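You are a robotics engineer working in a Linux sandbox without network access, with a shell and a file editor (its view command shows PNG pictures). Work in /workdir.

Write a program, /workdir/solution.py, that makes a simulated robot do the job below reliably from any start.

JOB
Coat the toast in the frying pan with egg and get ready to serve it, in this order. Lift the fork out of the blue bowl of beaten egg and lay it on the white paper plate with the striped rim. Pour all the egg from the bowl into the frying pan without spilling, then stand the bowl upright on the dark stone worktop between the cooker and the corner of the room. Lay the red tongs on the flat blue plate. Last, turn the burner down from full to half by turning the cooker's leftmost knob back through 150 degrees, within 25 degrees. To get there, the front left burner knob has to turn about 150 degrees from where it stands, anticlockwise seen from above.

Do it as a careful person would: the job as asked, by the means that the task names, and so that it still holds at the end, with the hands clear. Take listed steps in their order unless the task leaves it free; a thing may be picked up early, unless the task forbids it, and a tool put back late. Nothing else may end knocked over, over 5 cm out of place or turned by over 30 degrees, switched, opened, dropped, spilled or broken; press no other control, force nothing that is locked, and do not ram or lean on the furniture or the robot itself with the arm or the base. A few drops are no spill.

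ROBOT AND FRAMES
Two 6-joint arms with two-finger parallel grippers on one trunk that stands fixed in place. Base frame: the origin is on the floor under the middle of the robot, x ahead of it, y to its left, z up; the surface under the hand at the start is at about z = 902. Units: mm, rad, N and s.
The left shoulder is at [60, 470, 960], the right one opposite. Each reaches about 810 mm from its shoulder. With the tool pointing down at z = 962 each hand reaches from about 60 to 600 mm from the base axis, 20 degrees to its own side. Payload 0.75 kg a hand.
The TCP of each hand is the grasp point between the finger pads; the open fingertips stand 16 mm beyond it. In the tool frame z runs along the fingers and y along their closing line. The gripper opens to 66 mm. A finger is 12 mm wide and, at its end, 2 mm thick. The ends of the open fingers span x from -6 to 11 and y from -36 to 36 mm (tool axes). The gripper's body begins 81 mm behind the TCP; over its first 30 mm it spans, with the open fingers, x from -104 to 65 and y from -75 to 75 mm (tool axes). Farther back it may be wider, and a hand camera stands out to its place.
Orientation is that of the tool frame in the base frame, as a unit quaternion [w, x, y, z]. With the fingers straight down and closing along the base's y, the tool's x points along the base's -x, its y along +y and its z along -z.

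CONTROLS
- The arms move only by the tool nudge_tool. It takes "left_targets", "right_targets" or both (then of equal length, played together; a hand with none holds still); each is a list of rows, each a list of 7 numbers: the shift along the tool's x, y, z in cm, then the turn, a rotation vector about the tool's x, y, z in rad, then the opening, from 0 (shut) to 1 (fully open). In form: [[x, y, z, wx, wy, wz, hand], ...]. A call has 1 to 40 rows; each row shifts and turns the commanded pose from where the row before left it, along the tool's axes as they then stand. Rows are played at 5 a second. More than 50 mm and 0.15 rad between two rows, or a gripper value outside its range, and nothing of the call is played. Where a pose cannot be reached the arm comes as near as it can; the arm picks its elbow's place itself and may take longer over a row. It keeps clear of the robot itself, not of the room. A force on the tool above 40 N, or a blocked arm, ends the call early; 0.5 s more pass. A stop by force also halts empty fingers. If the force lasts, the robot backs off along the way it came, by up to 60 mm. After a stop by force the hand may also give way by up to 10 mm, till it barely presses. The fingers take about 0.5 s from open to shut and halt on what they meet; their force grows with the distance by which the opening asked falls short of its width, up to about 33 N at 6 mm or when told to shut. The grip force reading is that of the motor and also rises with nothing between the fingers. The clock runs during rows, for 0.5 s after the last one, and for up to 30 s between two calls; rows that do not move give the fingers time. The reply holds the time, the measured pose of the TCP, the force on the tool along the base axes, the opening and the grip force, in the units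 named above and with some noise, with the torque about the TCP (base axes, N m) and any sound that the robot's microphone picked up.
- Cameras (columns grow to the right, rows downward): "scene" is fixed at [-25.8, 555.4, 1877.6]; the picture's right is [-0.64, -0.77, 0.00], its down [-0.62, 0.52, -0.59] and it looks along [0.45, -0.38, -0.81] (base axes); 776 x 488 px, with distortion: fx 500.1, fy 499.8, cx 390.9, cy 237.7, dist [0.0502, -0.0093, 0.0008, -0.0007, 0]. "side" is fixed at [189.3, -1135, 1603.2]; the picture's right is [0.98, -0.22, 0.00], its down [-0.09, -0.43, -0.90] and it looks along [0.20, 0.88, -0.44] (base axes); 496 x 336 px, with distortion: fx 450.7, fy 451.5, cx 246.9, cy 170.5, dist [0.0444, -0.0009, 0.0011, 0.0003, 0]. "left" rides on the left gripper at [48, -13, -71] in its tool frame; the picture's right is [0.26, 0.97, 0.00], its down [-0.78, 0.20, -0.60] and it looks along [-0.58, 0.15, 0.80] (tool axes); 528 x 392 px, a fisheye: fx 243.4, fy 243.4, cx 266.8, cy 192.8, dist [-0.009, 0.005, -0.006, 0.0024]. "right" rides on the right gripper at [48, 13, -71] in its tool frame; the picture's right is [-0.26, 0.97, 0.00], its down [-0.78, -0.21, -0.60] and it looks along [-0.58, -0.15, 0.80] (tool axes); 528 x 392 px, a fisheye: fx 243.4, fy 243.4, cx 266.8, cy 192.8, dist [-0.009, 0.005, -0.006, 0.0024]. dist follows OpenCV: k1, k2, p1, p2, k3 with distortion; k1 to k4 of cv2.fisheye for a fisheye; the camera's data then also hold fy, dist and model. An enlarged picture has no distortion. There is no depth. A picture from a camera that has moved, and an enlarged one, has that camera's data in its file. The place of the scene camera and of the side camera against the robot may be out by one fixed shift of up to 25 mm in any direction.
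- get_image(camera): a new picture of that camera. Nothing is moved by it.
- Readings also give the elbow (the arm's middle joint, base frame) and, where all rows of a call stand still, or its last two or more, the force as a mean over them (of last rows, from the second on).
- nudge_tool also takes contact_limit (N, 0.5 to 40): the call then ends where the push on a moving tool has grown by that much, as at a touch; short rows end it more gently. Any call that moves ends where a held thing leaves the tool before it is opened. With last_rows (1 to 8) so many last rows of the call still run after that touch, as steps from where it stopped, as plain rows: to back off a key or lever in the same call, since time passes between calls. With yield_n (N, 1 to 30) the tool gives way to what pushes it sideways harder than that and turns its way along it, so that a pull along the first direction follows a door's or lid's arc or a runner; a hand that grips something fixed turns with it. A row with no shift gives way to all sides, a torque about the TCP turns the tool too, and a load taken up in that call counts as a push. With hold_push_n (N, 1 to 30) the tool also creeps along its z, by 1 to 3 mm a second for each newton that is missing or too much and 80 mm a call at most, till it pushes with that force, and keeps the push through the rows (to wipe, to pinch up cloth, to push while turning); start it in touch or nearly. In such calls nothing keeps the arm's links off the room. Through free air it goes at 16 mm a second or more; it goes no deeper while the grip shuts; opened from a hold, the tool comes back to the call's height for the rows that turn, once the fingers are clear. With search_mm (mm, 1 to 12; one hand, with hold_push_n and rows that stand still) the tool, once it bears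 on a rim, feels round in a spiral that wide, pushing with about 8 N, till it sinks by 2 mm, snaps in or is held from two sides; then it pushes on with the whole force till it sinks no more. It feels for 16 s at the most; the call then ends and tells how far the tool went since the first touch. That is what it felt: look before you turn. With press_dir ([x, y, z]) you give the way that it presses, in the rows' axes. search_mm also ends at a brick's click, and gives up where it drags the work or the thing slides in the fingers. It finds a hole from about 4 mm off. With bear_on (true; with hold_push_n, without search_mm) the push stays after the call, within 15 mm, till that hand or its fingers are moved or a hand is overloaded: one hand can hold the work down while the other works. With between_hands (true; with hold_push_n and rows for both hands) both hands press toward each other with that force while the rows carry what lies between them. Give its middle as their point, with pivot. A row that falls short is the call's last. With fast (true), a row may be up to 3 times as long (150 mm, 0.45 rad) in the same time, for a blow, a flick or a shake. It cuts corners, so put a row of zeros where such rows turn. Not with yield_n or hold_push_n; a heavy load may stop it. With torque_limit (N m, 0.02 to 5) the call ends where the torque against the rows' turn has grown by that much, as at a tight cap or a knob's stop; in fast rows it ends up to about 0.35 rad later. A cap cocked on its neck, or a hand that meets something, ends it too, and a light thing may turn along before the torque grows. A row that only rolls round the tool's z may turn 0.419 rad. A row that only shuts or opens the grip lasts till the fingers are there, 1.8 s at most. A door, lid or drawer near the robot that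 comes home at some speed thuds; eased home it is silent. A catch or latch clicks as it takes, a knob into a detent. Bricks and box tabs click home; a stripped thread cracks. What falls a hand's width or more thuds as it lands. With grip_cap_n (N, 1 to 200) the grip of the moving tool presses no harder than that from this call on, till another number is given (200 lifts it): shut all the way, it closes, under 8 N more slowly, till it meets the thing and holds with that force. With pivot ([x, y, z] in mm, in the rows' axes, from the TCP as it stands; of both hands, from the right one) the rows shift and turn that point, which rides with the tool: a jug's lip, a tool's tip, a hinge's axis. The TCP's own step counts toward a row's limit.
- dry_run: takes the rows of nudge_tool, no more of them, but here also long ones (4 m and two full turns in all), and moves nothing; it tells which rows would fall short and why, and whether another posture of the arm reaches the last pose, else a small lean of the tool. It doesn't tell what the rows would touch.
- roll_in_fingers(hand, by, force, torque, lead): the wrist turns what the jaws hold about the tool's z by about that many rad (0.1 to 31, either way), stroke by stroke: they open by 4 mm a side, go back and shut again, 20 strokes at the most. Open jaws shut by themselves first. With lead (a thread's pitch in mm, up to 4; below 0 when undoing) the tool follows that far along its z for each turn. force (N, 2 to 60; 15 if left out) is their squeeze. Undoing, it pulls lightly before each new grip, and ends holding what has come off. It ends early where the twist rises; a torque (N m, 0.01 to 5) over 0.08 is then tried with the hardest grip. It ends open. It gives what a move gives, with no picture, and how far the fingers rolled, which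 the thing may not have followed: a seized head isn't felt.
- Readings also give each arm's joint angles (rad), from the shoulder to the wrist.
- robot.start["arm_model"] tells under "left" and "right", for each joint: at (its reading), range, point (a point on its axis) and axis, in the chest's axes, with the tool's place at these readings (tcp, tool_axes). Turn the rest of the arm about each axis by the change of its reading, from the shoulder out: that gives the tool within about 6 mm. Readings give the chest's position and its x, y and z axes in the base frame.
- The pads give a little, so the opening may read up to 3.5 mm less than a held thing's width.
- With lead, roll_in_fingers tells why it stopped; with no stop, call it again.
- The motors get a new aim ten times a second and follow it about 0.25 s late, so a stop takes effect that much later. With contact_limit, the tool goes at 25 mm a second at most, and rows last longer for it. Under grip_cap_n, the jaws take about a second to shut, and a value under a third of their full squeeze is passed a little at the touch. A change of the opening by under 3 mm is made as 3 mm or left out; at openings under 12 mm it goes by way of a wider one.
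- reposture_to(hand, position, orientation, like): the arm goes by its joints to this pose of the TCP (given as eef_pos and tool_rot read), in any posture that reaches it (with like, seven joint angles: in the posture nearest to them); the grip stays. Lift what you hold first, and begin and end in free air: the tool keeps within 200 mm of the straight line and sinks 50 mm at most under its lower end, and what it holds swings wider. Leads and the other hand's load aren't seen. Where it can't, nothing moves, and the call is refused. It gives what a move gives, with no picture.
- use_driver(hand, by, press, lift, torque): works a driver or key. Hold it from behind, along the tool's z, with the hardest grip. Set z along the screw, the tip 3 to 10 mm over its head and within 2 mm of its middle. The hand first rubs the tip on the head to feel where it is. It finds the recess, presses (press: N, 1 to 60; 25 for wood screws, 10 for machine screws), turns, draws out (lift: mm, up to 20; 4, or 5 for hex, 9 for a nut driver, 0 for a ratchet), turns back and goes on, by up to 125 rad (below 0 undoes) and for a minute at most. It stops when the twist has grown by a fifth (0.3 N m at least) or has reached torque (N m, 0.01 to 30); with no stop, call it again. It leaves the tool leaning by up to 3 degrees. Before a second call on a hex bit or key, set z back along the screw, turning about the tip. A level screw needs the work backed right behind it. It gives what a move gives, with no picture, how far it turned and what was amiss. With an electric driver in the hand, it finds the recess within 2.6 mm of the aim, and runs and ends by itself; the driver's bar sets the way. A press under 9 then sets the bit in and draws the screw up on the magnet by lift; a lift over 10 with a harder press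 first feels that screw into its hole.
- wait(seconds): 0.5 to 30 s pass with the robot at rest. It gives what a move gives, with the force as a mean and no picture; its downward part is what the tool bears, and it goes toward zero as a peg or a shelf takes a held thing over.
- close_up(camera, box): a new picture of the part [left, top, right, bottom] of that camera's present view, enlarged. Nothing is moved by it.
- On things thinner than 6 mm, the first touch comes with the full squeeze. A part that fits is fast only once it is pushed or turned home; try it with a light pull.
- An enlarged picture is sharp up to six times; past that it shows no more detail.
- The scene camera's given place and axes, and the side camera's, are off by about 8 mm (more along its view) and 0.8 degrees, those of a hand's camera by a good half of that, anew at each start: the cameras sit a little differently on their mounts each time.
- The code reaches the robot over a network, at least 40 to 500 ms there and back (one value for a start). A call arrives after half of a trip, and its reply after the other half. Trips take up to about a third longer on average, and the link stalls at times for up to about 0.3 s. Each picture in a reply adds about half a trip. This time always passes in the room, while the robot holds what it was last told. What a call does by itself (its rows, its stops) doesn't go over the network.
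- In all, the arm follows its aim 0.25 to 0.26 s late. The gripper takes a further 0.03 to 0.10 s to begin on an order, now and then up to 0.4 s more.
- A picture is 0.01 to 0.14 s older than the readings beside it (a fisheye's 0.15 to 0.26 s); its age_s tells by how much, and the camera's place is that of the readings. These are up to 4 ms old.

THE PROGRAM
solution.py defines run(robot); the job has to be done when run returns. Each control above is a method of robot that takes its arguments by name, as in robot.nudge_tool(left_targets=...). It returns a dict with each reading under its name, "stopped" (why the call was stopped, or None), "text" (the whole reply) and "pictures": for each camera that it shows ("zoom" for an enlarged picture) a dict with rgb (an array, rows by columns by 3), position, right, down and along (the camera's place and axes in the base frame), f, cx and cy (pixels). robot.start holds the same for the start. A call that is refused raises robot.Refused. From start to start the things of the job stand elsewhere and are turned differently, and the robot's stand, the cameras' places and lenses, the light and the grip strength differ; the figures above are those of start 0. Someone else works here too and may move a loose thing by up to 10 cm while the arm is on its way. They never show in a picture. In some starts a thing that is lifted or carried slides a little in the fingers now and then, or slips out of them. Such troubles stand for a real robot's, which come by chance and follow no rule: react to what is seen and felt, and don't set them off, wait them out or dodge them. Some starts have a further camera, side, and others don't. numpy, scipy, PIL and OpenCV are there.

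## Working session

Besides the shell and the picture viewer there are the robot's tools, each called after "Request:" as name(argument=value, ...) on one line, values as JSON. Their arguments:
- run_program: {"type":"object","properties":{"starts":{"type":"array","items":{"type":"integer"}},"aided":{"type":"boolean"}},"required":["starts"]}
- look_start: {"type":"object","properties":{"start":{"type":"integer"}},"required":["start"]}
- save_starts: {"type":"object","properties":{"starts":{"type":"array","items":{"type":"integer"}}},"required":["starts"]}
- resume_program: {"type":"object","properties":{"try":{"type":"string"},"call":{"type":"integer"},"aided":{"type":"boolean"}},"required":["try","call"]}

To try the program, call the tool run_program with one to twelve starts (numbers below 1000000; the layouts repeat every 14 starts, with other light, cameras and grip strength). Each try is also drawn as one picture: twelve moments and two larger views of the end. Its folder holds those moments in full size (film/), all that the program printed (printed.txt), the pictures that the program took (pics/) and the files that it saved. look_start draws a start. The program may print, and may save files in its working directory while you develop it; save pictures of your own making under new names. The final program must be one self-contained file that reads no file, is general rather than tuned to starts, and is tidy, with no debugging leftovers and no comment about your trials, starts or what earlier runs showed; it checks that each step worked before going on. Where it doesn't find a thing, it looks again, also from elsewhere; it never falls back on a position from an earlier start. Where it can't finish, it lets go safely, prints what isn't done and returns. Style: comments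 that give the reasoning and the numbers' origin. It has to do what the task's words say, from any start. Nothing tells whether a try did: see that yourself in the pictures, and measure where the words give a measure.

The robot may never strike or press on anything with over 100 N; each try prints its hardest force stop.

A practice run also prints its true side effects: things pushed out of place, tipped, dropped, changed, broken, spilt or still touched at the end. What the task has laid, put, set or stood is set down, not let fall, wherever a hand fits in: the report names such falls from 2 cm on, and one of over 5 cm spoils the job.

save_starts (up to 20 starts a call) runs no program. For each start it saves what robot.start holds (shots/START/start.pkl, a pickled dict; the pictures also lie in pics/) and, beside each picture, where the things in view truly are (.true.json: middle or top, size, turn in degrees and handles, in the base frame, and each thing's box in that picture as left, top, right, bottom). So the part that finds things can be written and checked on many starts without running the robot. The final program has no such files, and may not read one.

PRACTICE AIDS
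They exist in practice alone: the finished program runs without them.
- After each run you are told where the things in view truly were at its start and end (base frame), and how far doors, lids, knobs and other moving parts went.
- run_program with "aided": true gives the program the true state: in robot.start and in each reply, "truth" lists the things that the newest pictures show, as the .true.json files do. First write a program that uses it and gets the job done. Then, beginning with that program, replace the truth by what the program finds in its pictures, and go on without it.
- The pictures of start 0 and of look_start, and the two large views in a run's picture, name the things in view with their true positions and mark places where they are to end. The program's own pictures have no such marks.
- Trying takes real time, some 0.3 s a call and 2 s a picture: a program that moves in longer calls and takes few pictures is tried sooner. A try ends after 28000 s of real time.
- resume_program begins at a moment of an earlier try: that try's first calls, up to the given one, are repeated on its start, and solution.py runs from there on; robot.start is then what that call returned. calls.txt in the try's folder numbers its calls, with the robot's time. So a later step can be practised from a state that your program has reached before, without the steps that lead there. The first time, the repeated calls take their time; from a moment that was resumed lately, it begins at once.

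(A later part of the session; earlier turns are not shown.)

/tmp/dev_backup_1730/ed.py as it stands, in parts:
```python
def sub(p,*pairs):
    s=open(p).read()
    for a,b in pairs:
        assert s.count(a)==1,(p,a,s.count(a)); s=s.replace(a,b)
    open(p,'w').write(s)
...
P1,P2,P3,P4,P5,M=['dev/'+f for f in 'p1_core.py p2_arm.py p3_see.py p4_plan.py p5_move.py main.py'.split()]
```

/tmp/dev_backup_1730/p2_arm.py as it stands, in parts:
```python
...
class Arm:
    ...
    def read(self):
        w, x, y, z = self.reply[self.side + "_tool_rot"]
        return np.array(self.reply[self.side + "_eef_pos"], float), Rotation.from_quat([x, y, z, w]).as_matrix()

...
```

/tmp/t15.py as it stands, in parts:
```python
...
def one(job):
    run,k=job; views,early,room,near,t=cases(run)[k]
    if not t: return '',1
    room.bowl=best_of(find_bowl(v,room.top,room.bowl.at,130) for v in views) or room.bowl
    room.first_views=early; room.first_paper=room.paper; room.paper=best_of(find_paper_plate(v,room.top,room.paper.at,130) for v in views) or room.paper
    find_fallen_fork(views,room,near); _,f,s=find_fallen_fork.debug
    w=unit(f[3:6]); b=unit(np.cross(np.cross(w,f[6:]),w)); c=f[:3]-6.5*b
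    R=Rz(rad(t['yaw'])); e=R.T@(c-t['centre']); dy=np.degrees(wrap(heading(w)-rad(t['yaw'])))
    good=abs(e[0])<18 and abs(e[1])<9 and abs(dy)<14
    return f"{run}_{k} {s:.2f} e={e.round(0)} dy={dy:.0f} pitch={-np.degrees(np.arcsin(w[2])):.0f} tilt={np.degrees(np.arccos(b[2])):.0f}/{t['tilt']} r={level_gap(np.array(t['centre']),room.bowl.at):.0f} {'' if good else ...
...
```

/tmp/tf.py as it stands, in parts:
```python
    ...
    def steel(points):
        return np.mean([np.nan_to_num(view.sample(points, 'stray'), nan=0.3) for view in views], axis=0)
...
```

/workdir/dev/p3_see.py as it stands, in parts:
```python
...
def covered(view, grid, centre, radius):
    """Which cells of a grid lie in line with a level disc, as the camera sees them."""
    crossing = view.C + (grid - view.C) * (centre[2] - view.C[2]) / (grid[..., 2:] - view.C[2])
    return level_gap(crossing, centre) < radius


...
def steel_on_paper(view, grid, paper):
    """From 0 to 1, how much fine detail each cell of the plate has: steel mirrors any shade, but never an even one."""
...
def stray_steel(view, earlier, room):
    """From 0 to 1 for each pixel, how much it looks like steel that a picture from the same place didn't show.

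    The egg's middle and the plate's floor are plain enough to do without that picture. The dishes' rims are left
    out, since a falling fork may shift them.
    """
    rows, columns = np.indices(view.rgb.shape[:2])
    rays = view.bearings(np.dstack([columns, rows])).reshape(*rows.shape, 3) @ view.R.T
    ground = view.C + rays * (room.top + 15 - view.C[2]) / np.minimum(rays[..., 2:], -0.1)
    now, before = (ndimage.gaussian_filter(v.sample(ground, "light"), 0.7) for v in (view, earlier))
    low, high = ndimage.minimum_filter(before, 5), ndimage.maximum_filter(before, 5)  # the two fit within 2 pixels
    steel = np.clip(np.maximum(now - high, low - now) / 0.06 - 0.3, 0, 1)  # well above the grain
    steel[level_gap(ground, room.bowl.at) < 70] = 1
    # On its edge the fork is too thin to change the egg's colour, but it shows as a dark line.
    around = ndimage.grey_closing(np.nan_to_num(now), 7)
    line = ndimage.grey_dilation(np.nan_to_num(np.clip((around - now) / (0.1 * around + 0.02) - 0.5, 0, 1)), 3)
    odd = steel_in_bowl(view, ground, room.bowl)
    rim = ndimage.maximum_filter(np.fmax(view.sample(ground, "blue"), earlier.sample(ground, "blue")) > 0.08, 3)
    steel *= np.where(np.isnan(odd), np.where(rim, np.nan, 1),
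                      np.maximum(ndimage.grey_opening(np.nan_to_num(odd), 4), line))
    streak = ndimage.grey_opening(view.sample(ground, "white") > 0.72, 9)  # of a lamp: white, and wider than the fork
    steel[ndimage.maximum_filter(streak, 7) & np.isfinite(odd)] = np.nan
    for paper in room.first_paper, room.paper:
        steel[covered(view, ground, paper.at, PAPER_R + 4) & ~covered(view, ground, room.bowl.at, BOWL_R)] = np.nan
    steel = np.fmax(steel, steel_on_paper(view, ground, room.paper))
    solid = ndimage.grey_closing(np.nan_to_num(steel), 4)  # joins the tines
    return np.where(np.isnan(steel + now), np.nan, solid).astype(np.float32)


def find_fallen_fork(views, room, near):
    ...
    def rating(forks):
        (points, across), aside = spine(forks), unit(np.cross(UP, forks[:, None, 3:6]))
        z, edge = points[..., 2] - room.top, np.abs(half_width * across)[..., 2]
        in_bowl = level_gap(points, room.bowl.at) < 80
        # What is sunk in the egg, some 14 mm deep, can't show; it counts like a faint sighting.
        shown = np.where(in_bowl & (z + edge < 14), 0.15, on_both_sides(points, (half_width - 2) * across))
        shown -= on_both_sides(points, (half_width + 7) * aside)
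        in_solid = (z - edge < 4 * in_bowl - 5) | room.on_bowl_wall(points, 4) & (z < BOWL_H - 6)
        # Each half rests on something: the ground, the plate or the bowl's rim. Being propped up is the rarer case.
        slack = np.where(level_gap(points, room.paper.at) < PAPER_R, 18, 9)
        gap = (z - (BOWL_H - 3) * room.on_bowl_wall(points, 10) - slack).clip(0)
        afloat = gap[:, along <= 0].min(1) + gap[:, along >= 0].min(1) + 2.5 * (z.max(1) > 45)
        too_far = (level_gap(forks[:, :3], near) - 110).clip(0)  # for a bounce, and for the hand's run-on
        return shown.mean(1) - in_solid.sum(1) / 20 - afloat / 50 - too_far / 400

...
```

```bash
cd /workdir; cat dev/p4_plan.py; cat dev/ed.py
```

```text
# ---------------------------------------------------------------- planning round the things

def hand_points(arm, pose):
    """Points that outline the hand behind its fingers, and the forearm; the task's sizes, refined by pictures."""
    side = 13 * arm.chain.mirror
    own = np.vstack([box_points((-15, 6, 28), np.linspace(-76, 76, 9), (-78, -100)),  # the fingers' rail
                     box_points((45, 66), (side - 16, side + 16), (-70, -95)),  # the camera
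                     box_points((-110, -70), (-22, 22), (-98, -140)),  # the bracket opposite it
                     box_points((-35, 35), (-40, 40), (-135, -170, -215))])  # the wrist
    elbow, wrist = arm.chain.forward(arm.chain.readings(*pose))[2:]
    return np.vstack([placed(pose, own), np.linspace(wrist, elbow, 6) - 35 * UP])


def finger_points(pose, opening):
    """Points that outline both fingers, from the tips upwards."""
    sections = np.insert(FINGER, [2, 3], (FINGER[1:3] + FINGER[2:]) / 2, axis=0) + [0, opening / 2, 0]
    return placed(pose, np.concatenate([sections, sections * [1, -1, 1]], 1).reshape(-1, 3))


def lack(value, wanted):
    return max(0.0, wanted - value)


class Room:
    """The worktop's height and where each thing was last seen; None if it wasn't yet, or is in the hand."""

    def __init__(self):
        self.top = 902.0  # the task's figure; the true height is then measured by the rims
        self.bowl = self.paper = self.butter = self.plate = self.tongs = self.pan = self.handle = self.knob = None
        self.first_views = self.first_paper = None  # the left hand's first round, and the paper plate in it

    def posts(self):
        """Upright cylinders that hold what stands on the worktop: centres, radii, heights."""
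        line = handle_line(self.pan, self.handle.yaw, np.linspace(PAN_R, 284, 14))
        posts = [(self.pan.at, PAN_R, PAN_H)] + [(p, 17, p[2] - self.pan.at[2] + PAN_H + 11) for p in line]
        posts += [(plate.at, r, 38) for plate, r in ((self.paper, PAPER_R), (self.plate, PLATE_R)) if plate]
        if self.bowl:
            posts.append((self.bowl.at, BOWL_R, BOWL_H))
            posts += [(self.bowl.at + s * 85 * level(self.bowl.ears), EAR_R - 85, BOWL_H) for s in (-1, 1)]
        return (np.array(column) for column in zip(*posts))

    def rise(self, points, gap):
        """How far the points have to be raised to pass gap mm above and beside all that stands on the worktop."""
        centres, radii, heights = self.posts()
        over = level_gap(points[:, None], centres) < radii + gap
        return (self.top + (over * heights).max(1) + gap - points[:, 2]).max()

    def clearance(self, points, but=None):
        """The points' least distance from the things on the worktop, but for one, and from those along the wall."""
        centres, radii, heights = self.posts()
        distance = np.hypot((level_gap(points[:, None], centres) - radii).clip(0),
                            (points[:, 2:] - self.top - heights).clip(0))
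        if but:
            distance = distance[:, level_gap(centres, but.at) > 0]
        return min(distance.min(), self.from_wall(points))

    def on_bowl_wall(self, points, within):
        """Which points are within so many mm of the middle of the bowl's flaring wall."""
        z = points[..., 2] - self.top
        off = level_gap(points, self.bowl.at) - np.interp(z, [0, BOWL_H], [77, 91])
        return (np.abs(off) < within) & (z < BOWL_H + within)

    def from_wall(self, points):
        """How far the points stay in front of the tall things along the wall, which begin 430 mm behind the knob."""
        return self.knob.at[0] + 430 - points[:, 0].max() if self.knob else np.inf

    def comfort(self, arm, pose, lift=0.0):
        """A cost that grows as the hand nears things or the arm nears its limits, at this pose and lift mm above."""
        spare = min(arm.chain.margin(*pose), arm.chain.margin(*raised(pose, lift)))
        points = hand_points(arm, pose)
        gap = min(self.clearance(points), points[:, 2].min() - self.top)
        return np.inf if spare < 5 or gap < 10 else 2 * lack(spare, 40) + 2 * lack(gap, 30)


HOVER = 80.0  # above a grip: the fingertips then clear the bowl's rim by 30 mm


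def lying(thing):
    return thing.at, Rz(thing.yaw) @ Ry(thing.pitch)


def best_lay(arm, room, kind, grip, plate, now):
    """The cost and the pose of a long thing laid across a plate, at the heading that suits best from pose now."""
    at, best = at_height(plate.at, room.top + kind.height), (np.inf, None)
    for roll in rad([0, -15, 15]):  # rolled about its length it still lies down flat, and the arm reaches farther
        for yaw in rad(np.arange(-180, 180, 15)):
            pose = compose(compose((at, Rz(yaw)), kind.on_plate), (np.zeros(3), turn([roll, 0, 0])))
            points, tool = placed(pose, kind.points), compose(pose, grip)
            cost = 100 * abs(roll) + 6 * abs(wrap(yaw - heading(now[1][:, 0])))
            if plate is room.paper and room.butter:  # the pat is 30 mm square, and soft
                cost += lack(level_gap(points, plate.at + room.butter.offset).min(), 27)
            if cost < best[0]:
                cost += 2 * lack(room.clearance(points, plate), 35) + room.comfort(arm, tool, 50)
                if cost < best[0] and arm.chain.way_margin(raised(compose(now, grip), 50), raised(tool, 50)) > -20:
                    best = cost, pose
    return best


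def best_grip(arm, room, kind, thing, plate):
    """The tool's pose in a long thing's frame: closing across it, and leaned along it as far as the reach asks."""
    options = []
    for lean, flip, grip_at in box_points(rad([0, -12, 12, -24, 24, -36, 36]), (0, np.pi), kind.grips):
        R = tool_down(flip, lean)
        grip = np.array([grip_at, 0, 0]) - kind.depth * R[:, 2], R
        pose = compose(lying(thing), grip)
        cost = 25 * abs(lean) + 3 * abs(arm.chain.readings(*pose)[5]) + 0.3 * abs(grip_at - kind.grips[0])
        cost += 3 * lack(room.clearance(finger_points(pose, kind.opening)[:8]), 10)  # the fingertips
        cost += 10 * room.on_bowl_wall(finger_points(pose, kind.opening), 10).sum()
        if not room.on_bowl_wall(finger_points(pose, 0), 10).any():  # or they would take the bowl
            options.append((cost + room.comfort(arm, pose, HOVER), grip))
    best = np.inf, None
    for cost, grip in sorted(options, key=lambda o: o[0]):
        if cost < best[0]:
            best = min(best, (cost + best_lay(arm, room, kind, grip, plate, lying(thing))[0], grip),
                       key=lambda b: b[0])
    if best[0] == np.inf:
        raise Failed(f"the {kind.name} or the plate is out of reach")
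    return best[1]


LIP_R, WALL_FLARE = 88.0, rad(9)
EAR_FREE = rad(42)  # from an ear's middle, for the fingers and for the stream: its 22 degrees and 30 mm of rim
LAST_TILT = rad(100)  # past 77 degrees the wall slopes down to the lip


BOWL_BODY = np.vstack([r * level(np.arange(0, 2 * np.pi, np.pi / 8)) + z * UP for r, z in BOWL_RINGS])


def bowl_points(ears):
    """The bowl's outline in its own frame, with its ears at this heading."""
    corners = ears + rad([-12, 12, 168, 192])
    return np.vstack([BOWL_BODY, EAR_R * level(corners) - 5 * UP, [[0, 0, -BOWL_H]]])


def rim_grip(lean, flip):
    """The tool astride the wall, 12 mm below the rim, leaned along the wall so that the wrist can stay back."""
    return (np.array([LIP_R - 1, -3 * np.sin(lean), -12]),
            Ry(WALL_FLARE) @ turn([lean, 0, 0]) @ Rz(np.pi / 2 + flip) @ DOWN)


def pour_pose(arm, room, grip, points, pour, tilt):
    """The bowl's pose at a tilt, as low as it may be, and the height of its lip above the worktop.

    pour is the heading of the stream, the lip's place round the rim from the grip, and how far from the pan's
    middle towards the shoulder the stream lands.
    """
    towards, lip_at, short = pour
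    home = unit(at_height(arm.chain.shoulder - room.pan.at, 0))
    # Egg starts to run at about 30 degrees; before that the bowl may stay nearer, where the arm reaches better.
    # The stream carries some 15 mm beyond the lip.
    lip = room.pan.at + home * (short + np.interp(tilt, rad([0, 22]), [55, 0])) - 15 * level(towards)
    tipped = turn(tilt * level(towards + np.pi / 2))
    bowl = at_height(lip, room.top) - tipped @ (LIP_R * level(towards)), tipped @ Rz(towards - lip_at)
    height = max(room.rise(placed(bowl, points), 24),
                 room.rise(hand_points(arm, compose(raised(bowl, 80), grip)) - 80 * UP, 30))
    return raised(bowl, height), height


def pour_cost(arm, room, grip, pour):
    """Low where the arm has reach to spare and the egg falls a short way onto the middle of the toast."""
    spare, gap, fall, points = np.inf, np.inf, 0.0, BOWL_BODY
    for tilt in rad([22, 100, 0, 44, 66, 88]):
        bowl, height = pour_pose(arm, room, grip, points, pour, tilt)
        tool = compose(bowl, grip)
        spare = min(spare, arm.chain.margin(*tool))
        gap = min(gap, room.clearance(np.vstack([placed(bowl, points), hand_points(arm, tool)])))
        fall = max(fall, height - np.interp(tilt, rad([0, 22, 44, 100]), [200, 130, 105, 120]))
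        if spare < 5 or gap < 10 or fall > 50:
            return np.inf
    return 2 * lack(spare, 40) + fall + 0.4 * pour[2]


def pours_for(arm, room, grip):
    """For each place of the lip round the rim, the best pour with this grip, as (cost, pour)."""
    best = []
    for lip_at in rad([-135, -120, -105, -90, -75, 75, 90, 105, 120, 135]):
        # The bowl stays on the pan's left or far side, so that the right camera sees the pan under it.
        rough = [(towards, lip_at, 45.0) for towards in rad(np.arange(-210, -14, 15))]
        cost, pour = min((pour_cost(arm, room, grip, pour), pour) for pour in rough)
        if cost < np.inf:
            best.append(min((pour_cost(arm, room, grip, pour[:2] + (s,)), pour[:2] + (s,)) for s in (0, 15, 30, 45)))
    return best


def best_pour(arm, room, grip, ears, pours, bowl):
    """The cheapest of these pours that misses the ears and to which the bowl can be carried level from its pose."""
    best = np.inf, None
    for cost, pour in sorted(pours):
        if cost < best[0] and abs(wrap(pour[1] - ears, np.pi)) > EAR_FREE:
            start = pour_pose(arm, room, grip, BOWL_BODY, pour, 0.0)[0]
            spare, angle = arm.chain.way_margin(compose(bowl, grip), compose(start, grip)), apart(bowl, start)[1]
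            if spare > 5 and angle < rad(120):
                best = min(best, (cost + 2 * lack(spare, 40) + 8 * angle, pour))
    return best


def best_rim_grip(arm, room):
    """Where round the rim and how to take the bowl so that it can be poured: (heading, grip)."""
    best = np.inf, None, None
    for lean in rad([-40, -30, 30, 40]):
        for flip in (0, np.pi):
            grip = rim_grip(lean, flip)
            bowl, room.bowl = room.bowl, None
            pours = pours_for(arm, room, grip)
            for yaw in rad(np.arange(-180, 180, 10)):
                if abs(wrap(yaw - bowl.ears, np.pi)) > EAR_FREE:
                    pose, room.bowl = (bowl.at, Rz(yaw)), bowl
                    cost = room.comfort(arm, compose(pose, grip), HOVER) + 20 * abs(lean)
                    room.bowl = None
                    if cost < best[0]:
                        cost += best_pour(arm, room, grip, bowl.ears - yaw, pours, raised(pose, HOVER))[0]
                        best = min(best, (cost, yaw, grip), key=lambda b: b[0])
            room.bowl = bowl
    SAY('rim grip', best[0], best[1] is not None and np.degrees(best[1]), best[2] and best[2][0])  #DEV
    if best[0] == np.inf:
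        raise Failed("no grip on the bowl reaches over the pan")
    return best[1:]


STONE_FROM, FOOT_R = 100.0, 78.0  # the stone begins so far left of the knob; the radius of the bowl's foot


def best_stand(arm, room):
    """The pose in which the held bowl is to stand on the worktop.

    The stone's front strip is free up to 350 mm behind the knob. The bowl's foot is kept 25 mm or more inside it.
    """
    best, now = (np.inf, None), arm.load
    for x, y, _ in box_points((190, 215, 240), np.arange(205, 480, 25), [0]):
        for yaw in rad(np.arange(-180, 180, 15)):
            pose = at_height(room.knob.at + [x, y, 0], room.top + BOWL_H), Rz(yaw)
            angle = abs(wrap(yaw - heading(now[1][:, 0])))
            cost = 0.1 * np.hypot(x - 215, y - 230) + 8 * angle
            if cost < best[0] and angle < rad(120):
                gap, tool = room.clearance(placed(pose, arm.held.points)), compose(pose, arm.held.grip)
                if gap > 10 and arm.chain.way_margin(arm.pose, raised(tool, HOVER)) > 0:
                    cost += 2 * lack(gap, 35) + room.comfort(arm, tool, HOVER)
                    best = min(best, (cost, pose), key=lambda b: b[0])
    if best[0] == np.inf:
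        raise Failed("no free place for the bowl is within reach")
    return best[1]


KNOB_OPENING = 34.0  # the bar is 15 mm thick


def best_turn(arm, room, by):
    """The tool's poses for turning the knob's bar by this angle, with the way in before and the way out after.

    The pan's handle may overhang the knob at the height of the fingers' rail. The tool then leans away from it
    and spins about its own axis, while its pads rock on the bar.
    """
    knob, best = room.knob, (np.inf, None)
    line = handle_line(room.pan, room.handle.yaw, np.arange(PAN_R, 290, 3.0))
    handle = cKDTree(np.vstack([line + side * level(room.handle.yaw + np.pi / 2) for side in (-5, 5)]))
    angles = knob.pointer + np.linspace(0, by, int(abs(by) / rad(12)) + 2)
    for lean, lean_to, flip in box_points(rad([0, 8, 16, 20, 24, 28]), rad(np.arange(0, 360, 20)), (0, np.pi)):
        if 80 * lean > best[0] or (lean_to and not lean):
            continue
        # The pads meet the bar 7 mm below its top; the fingertips then stay 4 mm above the knob's round base.
        contact = knob.at + (BAR_H - 7) * knob.axes[:, 2]
        poses = [(contact - 9 * R[:, 2], R) for R in (knob.axes @ tool_down(a + flip, lean, lean_to) for a in angles)]
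        way_in, way_out = ([(p - back * R[:, 2], R) for back in (25, 50, 100)] for p, R in (poses[0], poses[-1]))
        poses = way_in[::-1] + poses + way_out
        spare = min(arm.chain.margin(*pose) for pose in poses)
        points = [finger_points(pose, KNOB_OPENING) for pose in poses[:4] + poses[-4:]]
        points += [np.vstack([hand_points(arm, pose), finger_points(pose, 15)]) for pose in poses]
        gap = handle.query(np.vstack(points))[0].min() - 10
        if spare > 5 and gap > 0 and not arm.chain.passes_end(poses):
            cost = 80 * lean + 2 * lack(spare, 30) + 3 * lack(gap, 18)
            if cost < best[0]: NOTES['turn'] = (cost, np.degrees(lean), np.degrees(lean_to), flip, spare, gap)  #DEV
            best = min(best, (cost, poses), key=lambda b: b[0])
    if best[0] == np.inf:
        raise Failed("the pan's handle is in the way of the knob")
    SAY('turn', np.degrees(by), np.array(NOTES['turn']))  #DEV
    return best[1]
def sub(p,*pairs):
    s=open(p).read()
    for a,b in pairs:
        assert s.count(a)==1,(p,a,s.count(a)); s=s.replace(a,b)
    open(p,'w').write(s)
def block(p,a,b,new):
    s=open(p).read(); i=s.index(a); j=s.index(b,i+1); open(p,'w').write(s[:i]+new+s[j:])
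P1,P2,P3,P4,P5,M=['dev/'+f for f in 'p1_core.py p2_arm.py p3_see.py p4_plan.py p5_move.py main.py'.split()]
```

```bash
cd /workdir; cat dev/p2_arm.py dev/p5_move.py; cat /tmp/t11.py | head -40
```

```text
# ---------------------------------------------------------------- the arms

FULL_OPEN = 66.0
STILL = [0.0] * 6


class Arm:
    """Moves one hand by true poses and keeps track of the pose that it was last told."""

    def __init__(self, robot, side):
        self.robot, self.side = robot, side
        self.chain = Chain(side, robot.start["arm_model"][side], robot.start["chest position"])
        self.reply = robot.start
        self.told = self.read
        self.goal = self.pose
        self.opening = FULL_OPEN
        self.held = None  # what the fingers hold: its points, the tool's pose in its frame, where it was taken
        self.way = np.zeros(6, int)  # 1 where a joint's reading last went up
        self.lag = np.zeros((2, 6))  # by that way and by joint

    @property
    def read(self):
        w, x, y, z = self.reply[self.side + "_tool_rot"]
        return np.array(self.reply[self.side + "_eef_pos"], float), Rotation.from_quat([x, y, z, w]).as_matrix()

    @property
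    def pose(self):
        return self.chain.true_pose(*self.read)

    @property
    def width(self):
        return self.reply[self.side + "_width"]

    @property
    def load(self):
        """The pose of the held thing."""
        return compose(self.pose, invert(self.held.grip))

    def play(self, rows, **options):
        self.reply = self.robot.nudge_tool(**{self.side + "_targets": rows}, **options)
        return self.reply["stopped"]

    def follow(self, poses, speed=150.0, spin=0.6, rest=1, free=True, **options):
        """Go through true poses in straight lines, at mm/s and rad/s. Returns why it was stopped, or None.

        Friction makes each joint stop short, by an amount that depends on which way it last turned. That lag is
        added to its aim, and learned anew from every move that is free of contact.
        """
        start, told, rows = self.pose, self.told, []
        turned_at, joints, hand = self.chain.inverse(*self.read), np.arange(6), self.opening / FULL_OPEN
        for pose in poses:
            n = int(np.ceil(5 * max(*apart(start, pose) / [speed, spin], 0.01)))
            for k in range(1, n + 1):
                q = self.chain.readings(*between(start, pose, k / n))
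                moves = np.abs(q - turned_at) > 0.003
                self.way, turned_at = np.where(moves, q > turned_at, self.way), np.where(moves, q, turned_at)
                aim = self.chain.forward(q + self.lag[self.way, joints])[:2]
                shift, twist = told[1].T @ (aim[0] - told[0]), rotvec(told[1].T @ aim[1])
                parts = int(max(norm(shift) / 49, norm(twist) / 0.148)) + 1  # a row's limits
                for j in range(parts):
                    rows.append(np.r_[turn(-twist * j / parts) @ shift / parts / 10, twist / parts, hand])
                told = aim
            start = pose
        rows = [row.tolist() for row in rows] + [STILL + [hand]] * rest
        self.goal = poses[-1]
        for k in range(0, len(rows), 40):
            stopped = self.play(rows[k:k + 40], **options)
            if stopped:
                LOG(self, rows, options)  #DEV
                self.told = self.read
                return stopped
        self.told = told
        LOG(self, rows, options, free)  #DEV
        if free:
            lag = self.chain.inverse(*told) - self.chain.inverse(*self.read)
            self.lag[self.way, joints] = np.clip(lag, -0.09, 0.09)
        return None

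    def move(self, poses, **pace):
        """Follow poses through free air. Friction alone can read as a push, so a stop is given two more tries."""
        for _ in range(3):
            stopped = self.follow(poses, **pace)
            if stopped and self.held:  # if the load has left, the fingers need a moment to show it
                self.grip(0.0, rows=2)
            self.check_grip()
            if not stopped:
                return
            poses = poses[np.argmin([apart(self.pose, pose) @ [1, 200] for pose in poses]):]
        raise Failed(f"the {self.side} arm is held up: {stopped}")

    def settle(self, within=3.0):
        """Aim at the goal again until the TCP is within so many mm of it."""
        for _ in range(2):
            if norm(self.goal[0] - self.pose[0]) > within:
                self.move([self.goal], speed=60)

    def grip(self, opening, rows=1):
        self.opening = opening
        self.play([STILL + [opening / FULL_OPEN]] * rows)
        LOG(self, [0] * rows, {})  #DEV

    def check_grip(self):
        if self.held and self.width < 1.0:  # the thinnest thing held, the bowl's wall, reads over 2
            last, self.held = self.load[0], None
            self.follow([raised(self.pose, 40)])  # clear of it before the fingers open
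            raise Slipped(last)

    def look(self):
        reply = self.robot.get_image(camera=self.side)
        view = View(reply["pictures"][self.side], self.chain, self.read, self.width)
        view.truth = reply.get('truth'); KEEP(view, self.side)  #DEV
        return view


# ---------------------------------------------------------------- getting about and looking

def travel(arm, room, goal, gap=35.0, **pace):
    """Go to a pose, lifting on the way as far as it takes for the hand and its load to pass over everything."""
    stops, path, lifts = [arm.pose, goal], [], []
    if arm.chain.way_margin(*stops) == -np.inf:  # the last joint has to go the long way round
        if arm.held:
            raise Failed("the wrist can't get there without tipping its load")
        stops.insert(1, arm.chain.forward(np.mean([arm.chain.readings(*pose) for pose in stops], axis=0))[:2])
    for a, b in zip(stops, stops[1:]):
        n = int(max(apart(a, b) / [29, 0.115])) + 1  # about a row at the usual pace
        path += [between(a, b, k / n) for k in range(n + 1)]
    for k, pose in enumerate(path):
        points = np.vstack([hand_points(arm, pose), finger_points(pose, arm.opening)])
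        if arm.held:
            points = np.vstack([points, placed(compose(pose, invert(arm.held.grip)), arm.held.points)])
        back = np.array([-lack(room.from_wall(points), 10), 0, 0])
        path[k] = pose[0] + back, pose[1]
        lifts.append(max(0.0, room.rise(points + back, gap)))
    path = [drawn_in(arm, raised(pose, lift)) for pose, lift in zip(path, ndimage.maximum_filter1d(lifts, 3))]
    arm.move(path + [goal], **pace)


def drawn_in(arm, pose):
    """The pose, drawn in level towards the shoulder where the arm would be within 20 mm of straight."""
    w = pose[0] - HAND * pose[1][:, 2] - arm.chain.shoulder
    excess = norm(w[:2]) - np.sqrt(max((UPPER_LEN + FOREARM - 20) ** 2 - w[2] ** 2, 1e4))
    return pose[0] - max(0.0, excess) * unit(at_height(w, 0)), pose[1]


# The left hand's round (the right one's is its mirror image): place above the surface, and yaw, lean and the
# lean's heading in degrees. It stays 200 mm up, and turns and leans every way so that each joint's error shows.
ROUND = [((330, 130, 230), (0, 0, 0)), ((400, 90, 230), (-20, 20, -20)), ((470, 60, 210), (-40, 35, -40)),
         ((440, 170, 220), (-10, 40, -85)), ((450, 260, 210), (-60, 0, 0)), ((460, 270, 200), (0, 0, 0)),
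         ((450, 300, 220), (55, 10, 0)), ((480, 330, 190), (-10, 40, -10)), ((440, 430, 220), (10, 35, 70)),
         ((480, 520, 210), (10, 10, 10)), ((380, 400, 250), (0, 0, 0))]
ROUND_SHIFTS = [(0, 0, 0), (-30, 20, 20), (-30, -20, 0)]  # for further rounds; higher up the wrist is at its limit
GAZE = unit([-0.31, 0.0, 0.95])  # in the tool's axes: where the camera sees most beside and between the fingers


def look_round(arm, room, shift):
    views, m = [], -arm.chain.mirror
    for (x, y, z), (yaw, lean, lean_to) in ROUND:
        place = np.array([x, m * y, room.top + z]) + shift
        arm.move([(place, tool_down(m * rad(yaw), rad(lean), m * rad(lean_to)))], speed=200, spin=0.7)
        views.append(arm.look())
    return views


def get_bearings(arm, room):
    """Calibrate an arm on a round of pictures, and on further rounds if too few points of the room fit."""
    views = []
    for shift in ROUND_SHIFTS:
        views += look_round(arm, room, shift)
        fitting = calibrate(arm.chain, views)
        SAY(arm.side, fitting, np.degrees(arm.chain.errors[:6]).round(2).tolist(), arm.chain.errors[6:9])  #DEV
        if (fitting >= 12).sum() >= 8 and np.abs(arm.chain.errors[:6]).max() < rad(12):
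            return views
        arm.chain.adopt(np.zeros(12))
        for view in views:
            view.place()
    raise Failed(f"the {arm.side} camera's pictures don't fit together")


def best_of(sightings):
    return max(filter(None, sightings), key=lambda thing: thing.score, default=None)


def first_sight(arm, room, views, name, find):
    """The best sighting of a thing in the pictures of a round; further rounds are added until there is one."""
    fresh = views
    for shift in ROUND_SHIFTS[1:] + [None]:
        thing = best_of(map(find, fresh))
        if thing:
            SAY(name, thing)  #DEV
            return thing
        if shift:
            fresh = look_round(arm, room, shift)
            views += fresh
    raise Failed(f"the {name} is not to be seen")


def viewpoint(arm, target, distance, aside=0.0, lean=0.0):
    """A pose that shows the target from a distance, facing aside from straight out; it leans as the reach asks."""
    facing = heading(target - arm.chain.shoulder) + aside
    camera = np.array([48.0, 13 * arm.chain.mirror, -71.0])
    for lean in np.arange(lean, rad(70), rad(5)):
        R = tool_down(facing, lean, facing)
        pose = target - R @ (camera + distance * GAZE), R
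        if arm.chain.margin(*pose) > 35:
            break
    return drawn_in(arm, pose)


def look_for(arm, room, name, find, near, distance):
    """Find a thing again near where it was: from straight on, from both sides, and at last on a whole round.

    find gets a picture and the place to search round. A thing that turns up over 40 mm away was seen from the side,
    and less exactly, so the hand goes over it and looks again, up to twice.
    """
    arm.opening, misses, sightings = FULL_OPEN, 0, 0
    while True:
        farther, aside = [(0, 0.0), (50, 0.7), (50, -0.7)][misses]
        travel(arm, room, viewpoint(arm, near, distance + farther, aside))
        thing = find(arm.look(), near)
        SAY(name, thing, find_fork.all if name == 'fork' else '')  #DEV
        if thing and (level_gap(thing.at, near) < 40 or sightings >= 2):
            return thing
        if not thing and misses == 2:
            if sightings > 2:
                raise Failed(f"the {name} is not to be seen from close by")
            thing = first_sight(arm, room, [], name, lambda view: find(view, near))
        near, misses, sightings = (thing.at, 0, sightings + 1) if thing else (near, misses + 1, sightings)


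def look_at_knob(arm, room):
    """See the knob along its axis, or from beside that where glare or the pan's handle hides its marks."""
    arm.opening = FULL_OPEN
    # The knobs are on the cooker's front, a hand's length nearer than the pan's rim.
    near = room.knob.at if room.knob else at_height(room.pan.at - [PAN_R + 120, -50, 0], room.top - 20)
    for facing, shift in (0, 0), (0, 0), (-35, 0), (35, 0), (0, 120), (0, -120), (-60, 0):
        aside = rad(facing) - heading(near - arm.chain.shoulder)
        travel(arm, room, viewpoint(arm, near + [0, shift, 0], 260, aside, rad(7)))
        view = arm.look()
        lamp = find_lamp(view, room.top, near, 40 + 200 * (room.knob is None))
        near = lamp.at - PANEL @ MARKS[0] if lamp and not room.knob else near
        knob = find_knob(view, near)
        SAY('knob', lamp, knob and (knob.at, np.degrees(knob.pointer), knob.score), norm(find_knob.debug[0], axis=1))  #DEV
        if knob:
            room.knob, room.handle = knob, find_handle([view], room.pan, room.handle) or room.handle
            return
    raise Failed("the knob is not to be seen")


def park(arm, room):
    arm.opening = FULL_OPEN
    travel(arm, room, (arm.chain.shoulder * [0, 0.8, 0] + [300, 0, room.top + 230], DOWN))
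exec(open('/tmp/odd.py').read().split("if __name__")[0])
from multiprocessing import Pool
REAL={'022_start45':dict(centre=[516,282,959],yaw=-33,tilt=None)}
def cases(run):
    V,room=room_of(run); txt=open(f'/workdir/runs/{run}/trace.txt').read(); last=0; out=[]
    for l in txt.splitlines():
        m=re.match(r'\s+view (\d+)',l)
        if m: last=int(m.group(1))
        if '> fallen fork' in l:
            near=np.array([float(x) for x in re.search(r'fallen fork \[(.*?)\]',l).group(1).split()])
            t=[t for v in V[last-10:last+1] for t in v.truth or [] if 'fork' in t['name']] or [REAL.get(run)]
            out.append((V[last-10:last+1],V[:11],room,near,t[-1]))
    return out
def prep(job):
    run,k=job; views,early,room,near,t=cases(run)[k]
    room.bowl=best_of(find_bowl(v,room.top,room.bowl.at,130) for v in views) or room.bowl
    room.first_views=early; room.first_paper=room.paper; room.paper=best_of(find_paper_plate(v,room.top,room.paper.at,130) for v in views) or room.paper
    f=find_fallen_fork(views,room,near); share,bar,score=find_fallen_fork.debug
    pickle.dump(dict(run=run,k=k,share=share.astype(np.float16),bar=bar,score=score,near=near,t=t,top=room.top,bowl=room.bowl.at,paper=room.paper.at),open(f'/tmp/fall/{run}_{k}.pkl','wb'))
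    return run,k,t and (t['centre'],t['yaw'],t['tilt']),bar,score
if __name__=='__main__':
    os.makedirs('/tmp/fall',exist_ok=True); jobs=[]
    for f in sorted(glob.glob('runs/*/trace.txt')):
        n=open(f).read().count('> fallen fork'); jobs+=[(f.split('/')[1],k) for k in range(min(n,2))]
    with Pool(os.cpu_count()) as p:
        for r in p.imap(prep,jobs): print(*r)
```

```bash
cd /workdir; cat /tmp/odd.py | head -30; python3 - <<'E'
exec(open('dev/ed.py').read())
sub(P3,("""    steel = np.fmax(steel, steel_on_paper(view, ground, room.paper))
""","""    steel = np.fmax(steel, steel_on_paper(view, ground, room.paper))
    if room.butter:  # its edges are fine detail, too
        steel[covered(view, ground, room.paper.at + room.butter.offset, 26)] = np.nan
"""),("np.where(in_bowl & (z + edge < 14), 0.15,","np.where(in_bowl & (z + edge < 14), 0.2,"))
E
sed -i 's/    find_fallen_fork(views,room,near); _,f,s/    room.butter=best_of(find_butter(v,room.first_paper) for v in early)\n    find_fallen_fork(views,room,near); _,f,s/' /tmp/t15.py; cat dev/load.py | head -20
```

```text
exec(open('/workdir/dev/load.py').read())
def steel_layer(view, room):
    rgb=cv2.GaussianBlur(view.rgb,(0,0),0.8)
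    ground=cv2.medianBlur(rgb,51).astype(np.float32)
    diff=np.abs(rgb-ground).max(2)/(25+0.15*ground.max(2))
    odd=np.clip(diff-0.3,0,1)
    r,g,b=rgb.astype(np.float32).transpose(2,0,1)
    odd[(COLOURS['blue'](r,g,b)>0.12)|(COLOURS['yellow'](r,g,b)>0.3)]=0
    odd=cv2.morphologyEx(odd,cv2.MORPH_CLOSE,ring_kernel(0,3,1).astype(np.uint8))
    if room.paper:
        mask=np.zeros(odd.shape,np.uint8); out=level(np.arange(0,2*np.pi,0.1))
        cv2.fillPoly(mask,[np.clip(view.project(room.paper.at+r*out-z*UP),-3000,3000).astype(np.int32) for r,z in((PAPER_R+4,0),(60,4))],1)
        odd[mask>0]=np.nan
    return np.where(view.hidden(),np.nan,odd).astype(np.float32)
def room_of(run):
    V,d=load(run); txt=open(f'/workdir/runs/{run}/trace.txt').read(); room=Room()
    g=lambda n:Thing(at=np.array(eval(re.search(n+r' \(\(\[(.*?)\]',txt).group(1))))
    room.bowl=g('> bowl'); room.paper=g('> paper plate'); room.top=room.bowl.at[2]-BOWL_H
    return V,room
if __name__=='__main__':
    ims=[]
    for run,ids in [('015_start15',[27,28]),('015_start16',[24,27,29]),('015_start17',[27]),('015_start19',[27,28]),('015_start22',[27,31]),('015_start23',[27,28])]:
        V,room=room_of(run)
        for i in ids:
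            room.paper=find_paper_plate(V[i],room.top,room.paper.at,60) or room.paper
            o=steel_layer(V[i],room); im=np.repeat((np.nan_to_num(o)*255).astype(np.uint8)[...,None],3,2); im[np.isnan(o)]=(120,0,0); ims.append(im)
    tile(ims,3)
import pickle,sys,time,glob,os
exec(open('/workdir/dev/p1_core.py').read())
exec(open('/workdir/dev/p0_dev.py').read())
for f in sorted(glob.glob('/workdir/dev/p[2-8]*.py')): exec(open(f).read())
np.set_printoptions(precision=1,suppress=True,linewidth=200)
_st=pickle.load(open('/workdir/shots/1/start.pkl','rb'))
def load(run):
    d=pickle.load(open(f'/workdir/runs/{run}/log.pkl','rb')); V=[]
    ch={h:Chain(h,_st['arm_model'][h],[0,0,960]) for h in('left','right')}
    for x in d['views']:
        v=View.__new__(View); v.__dict__.update(x); v.layers={}
        if x.get('model',1) is None: V.append(None); continue
        if len(v.dist)==4: v.dist=np.r_[v.dist[::-1],1]
        if x['chain']:
            v.chain=ch['left' if x['chain'][0]<0 else 'right']; v.chain.adopt(x['chain'][1])
        V.append(v)
    d['ch']=ch
    return V,d
def ortho(v,o,a,b,ra,rb,s=4,grid=10,gamma=1.0):
    A=np.arange(ra[0],ra[1],1/s);B=np.arange(rb[0],rb[1],1/s)
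```

```bash
cd /workdir; time python3 /tmp/t15.py
```

```text
018_start20_0 0.32 e=[13. -8.  2.] dy=16 pitch=-9 tilt=143/169 r=24 BAD
018_start24_1 0.37 e=[-66.  52. -31.] dy=11 pitch=-1 tilt=66/27 r=99 BAD
019_start16_0 0.39 e=[-1.  1.  2.] dy=-2 pitch=-3 tilt=3/1 r=165 
019_start30_0 0.30 e=[ -8. -12.  -3.] dy=-4 pitch=-3 tilt=101/0 r=159 BAD
019_start30_1 0.30 e=[ -8. -12.  -0.] dy=-2 pitch=-4 tilt=95/0 r=158 BAD
020_start37_0 0.33 e=[ 9.  2. -4.] dy=-7 pitch=-6 tilt=124/169 r=23 
020_start37_1 0.33 e=[10.  5. -2.] dy=-13 pitch=-6 tilt=111/169 r=13 
021_start34_0 0.31 e=[9. 8. 5.] dy=-6 pitch=-10 tilt=143/169 r=17 
021_start34_1 0.30 e=[7. 5. 3.] dy=-4 pitch=-11 tilt=163/169 r=17 
021_start37_0 0.28 e=[ -86. -124.    1.] dy=64 pitch=3 tilt=126/87 r=151 BAD
023_start40_0 0.20 e=[-35.  44.  -7.] dy=-108 pitch=-13 tilt=166/131 r=44 BAD
023_start40_1 0.41 e=[ 5. -3. -2.] dy=1 pitch=-6 tilt=107/131 r=43 
41 47
real	4m24.364s
user	7m43.723s
sys	0m28.670s
```

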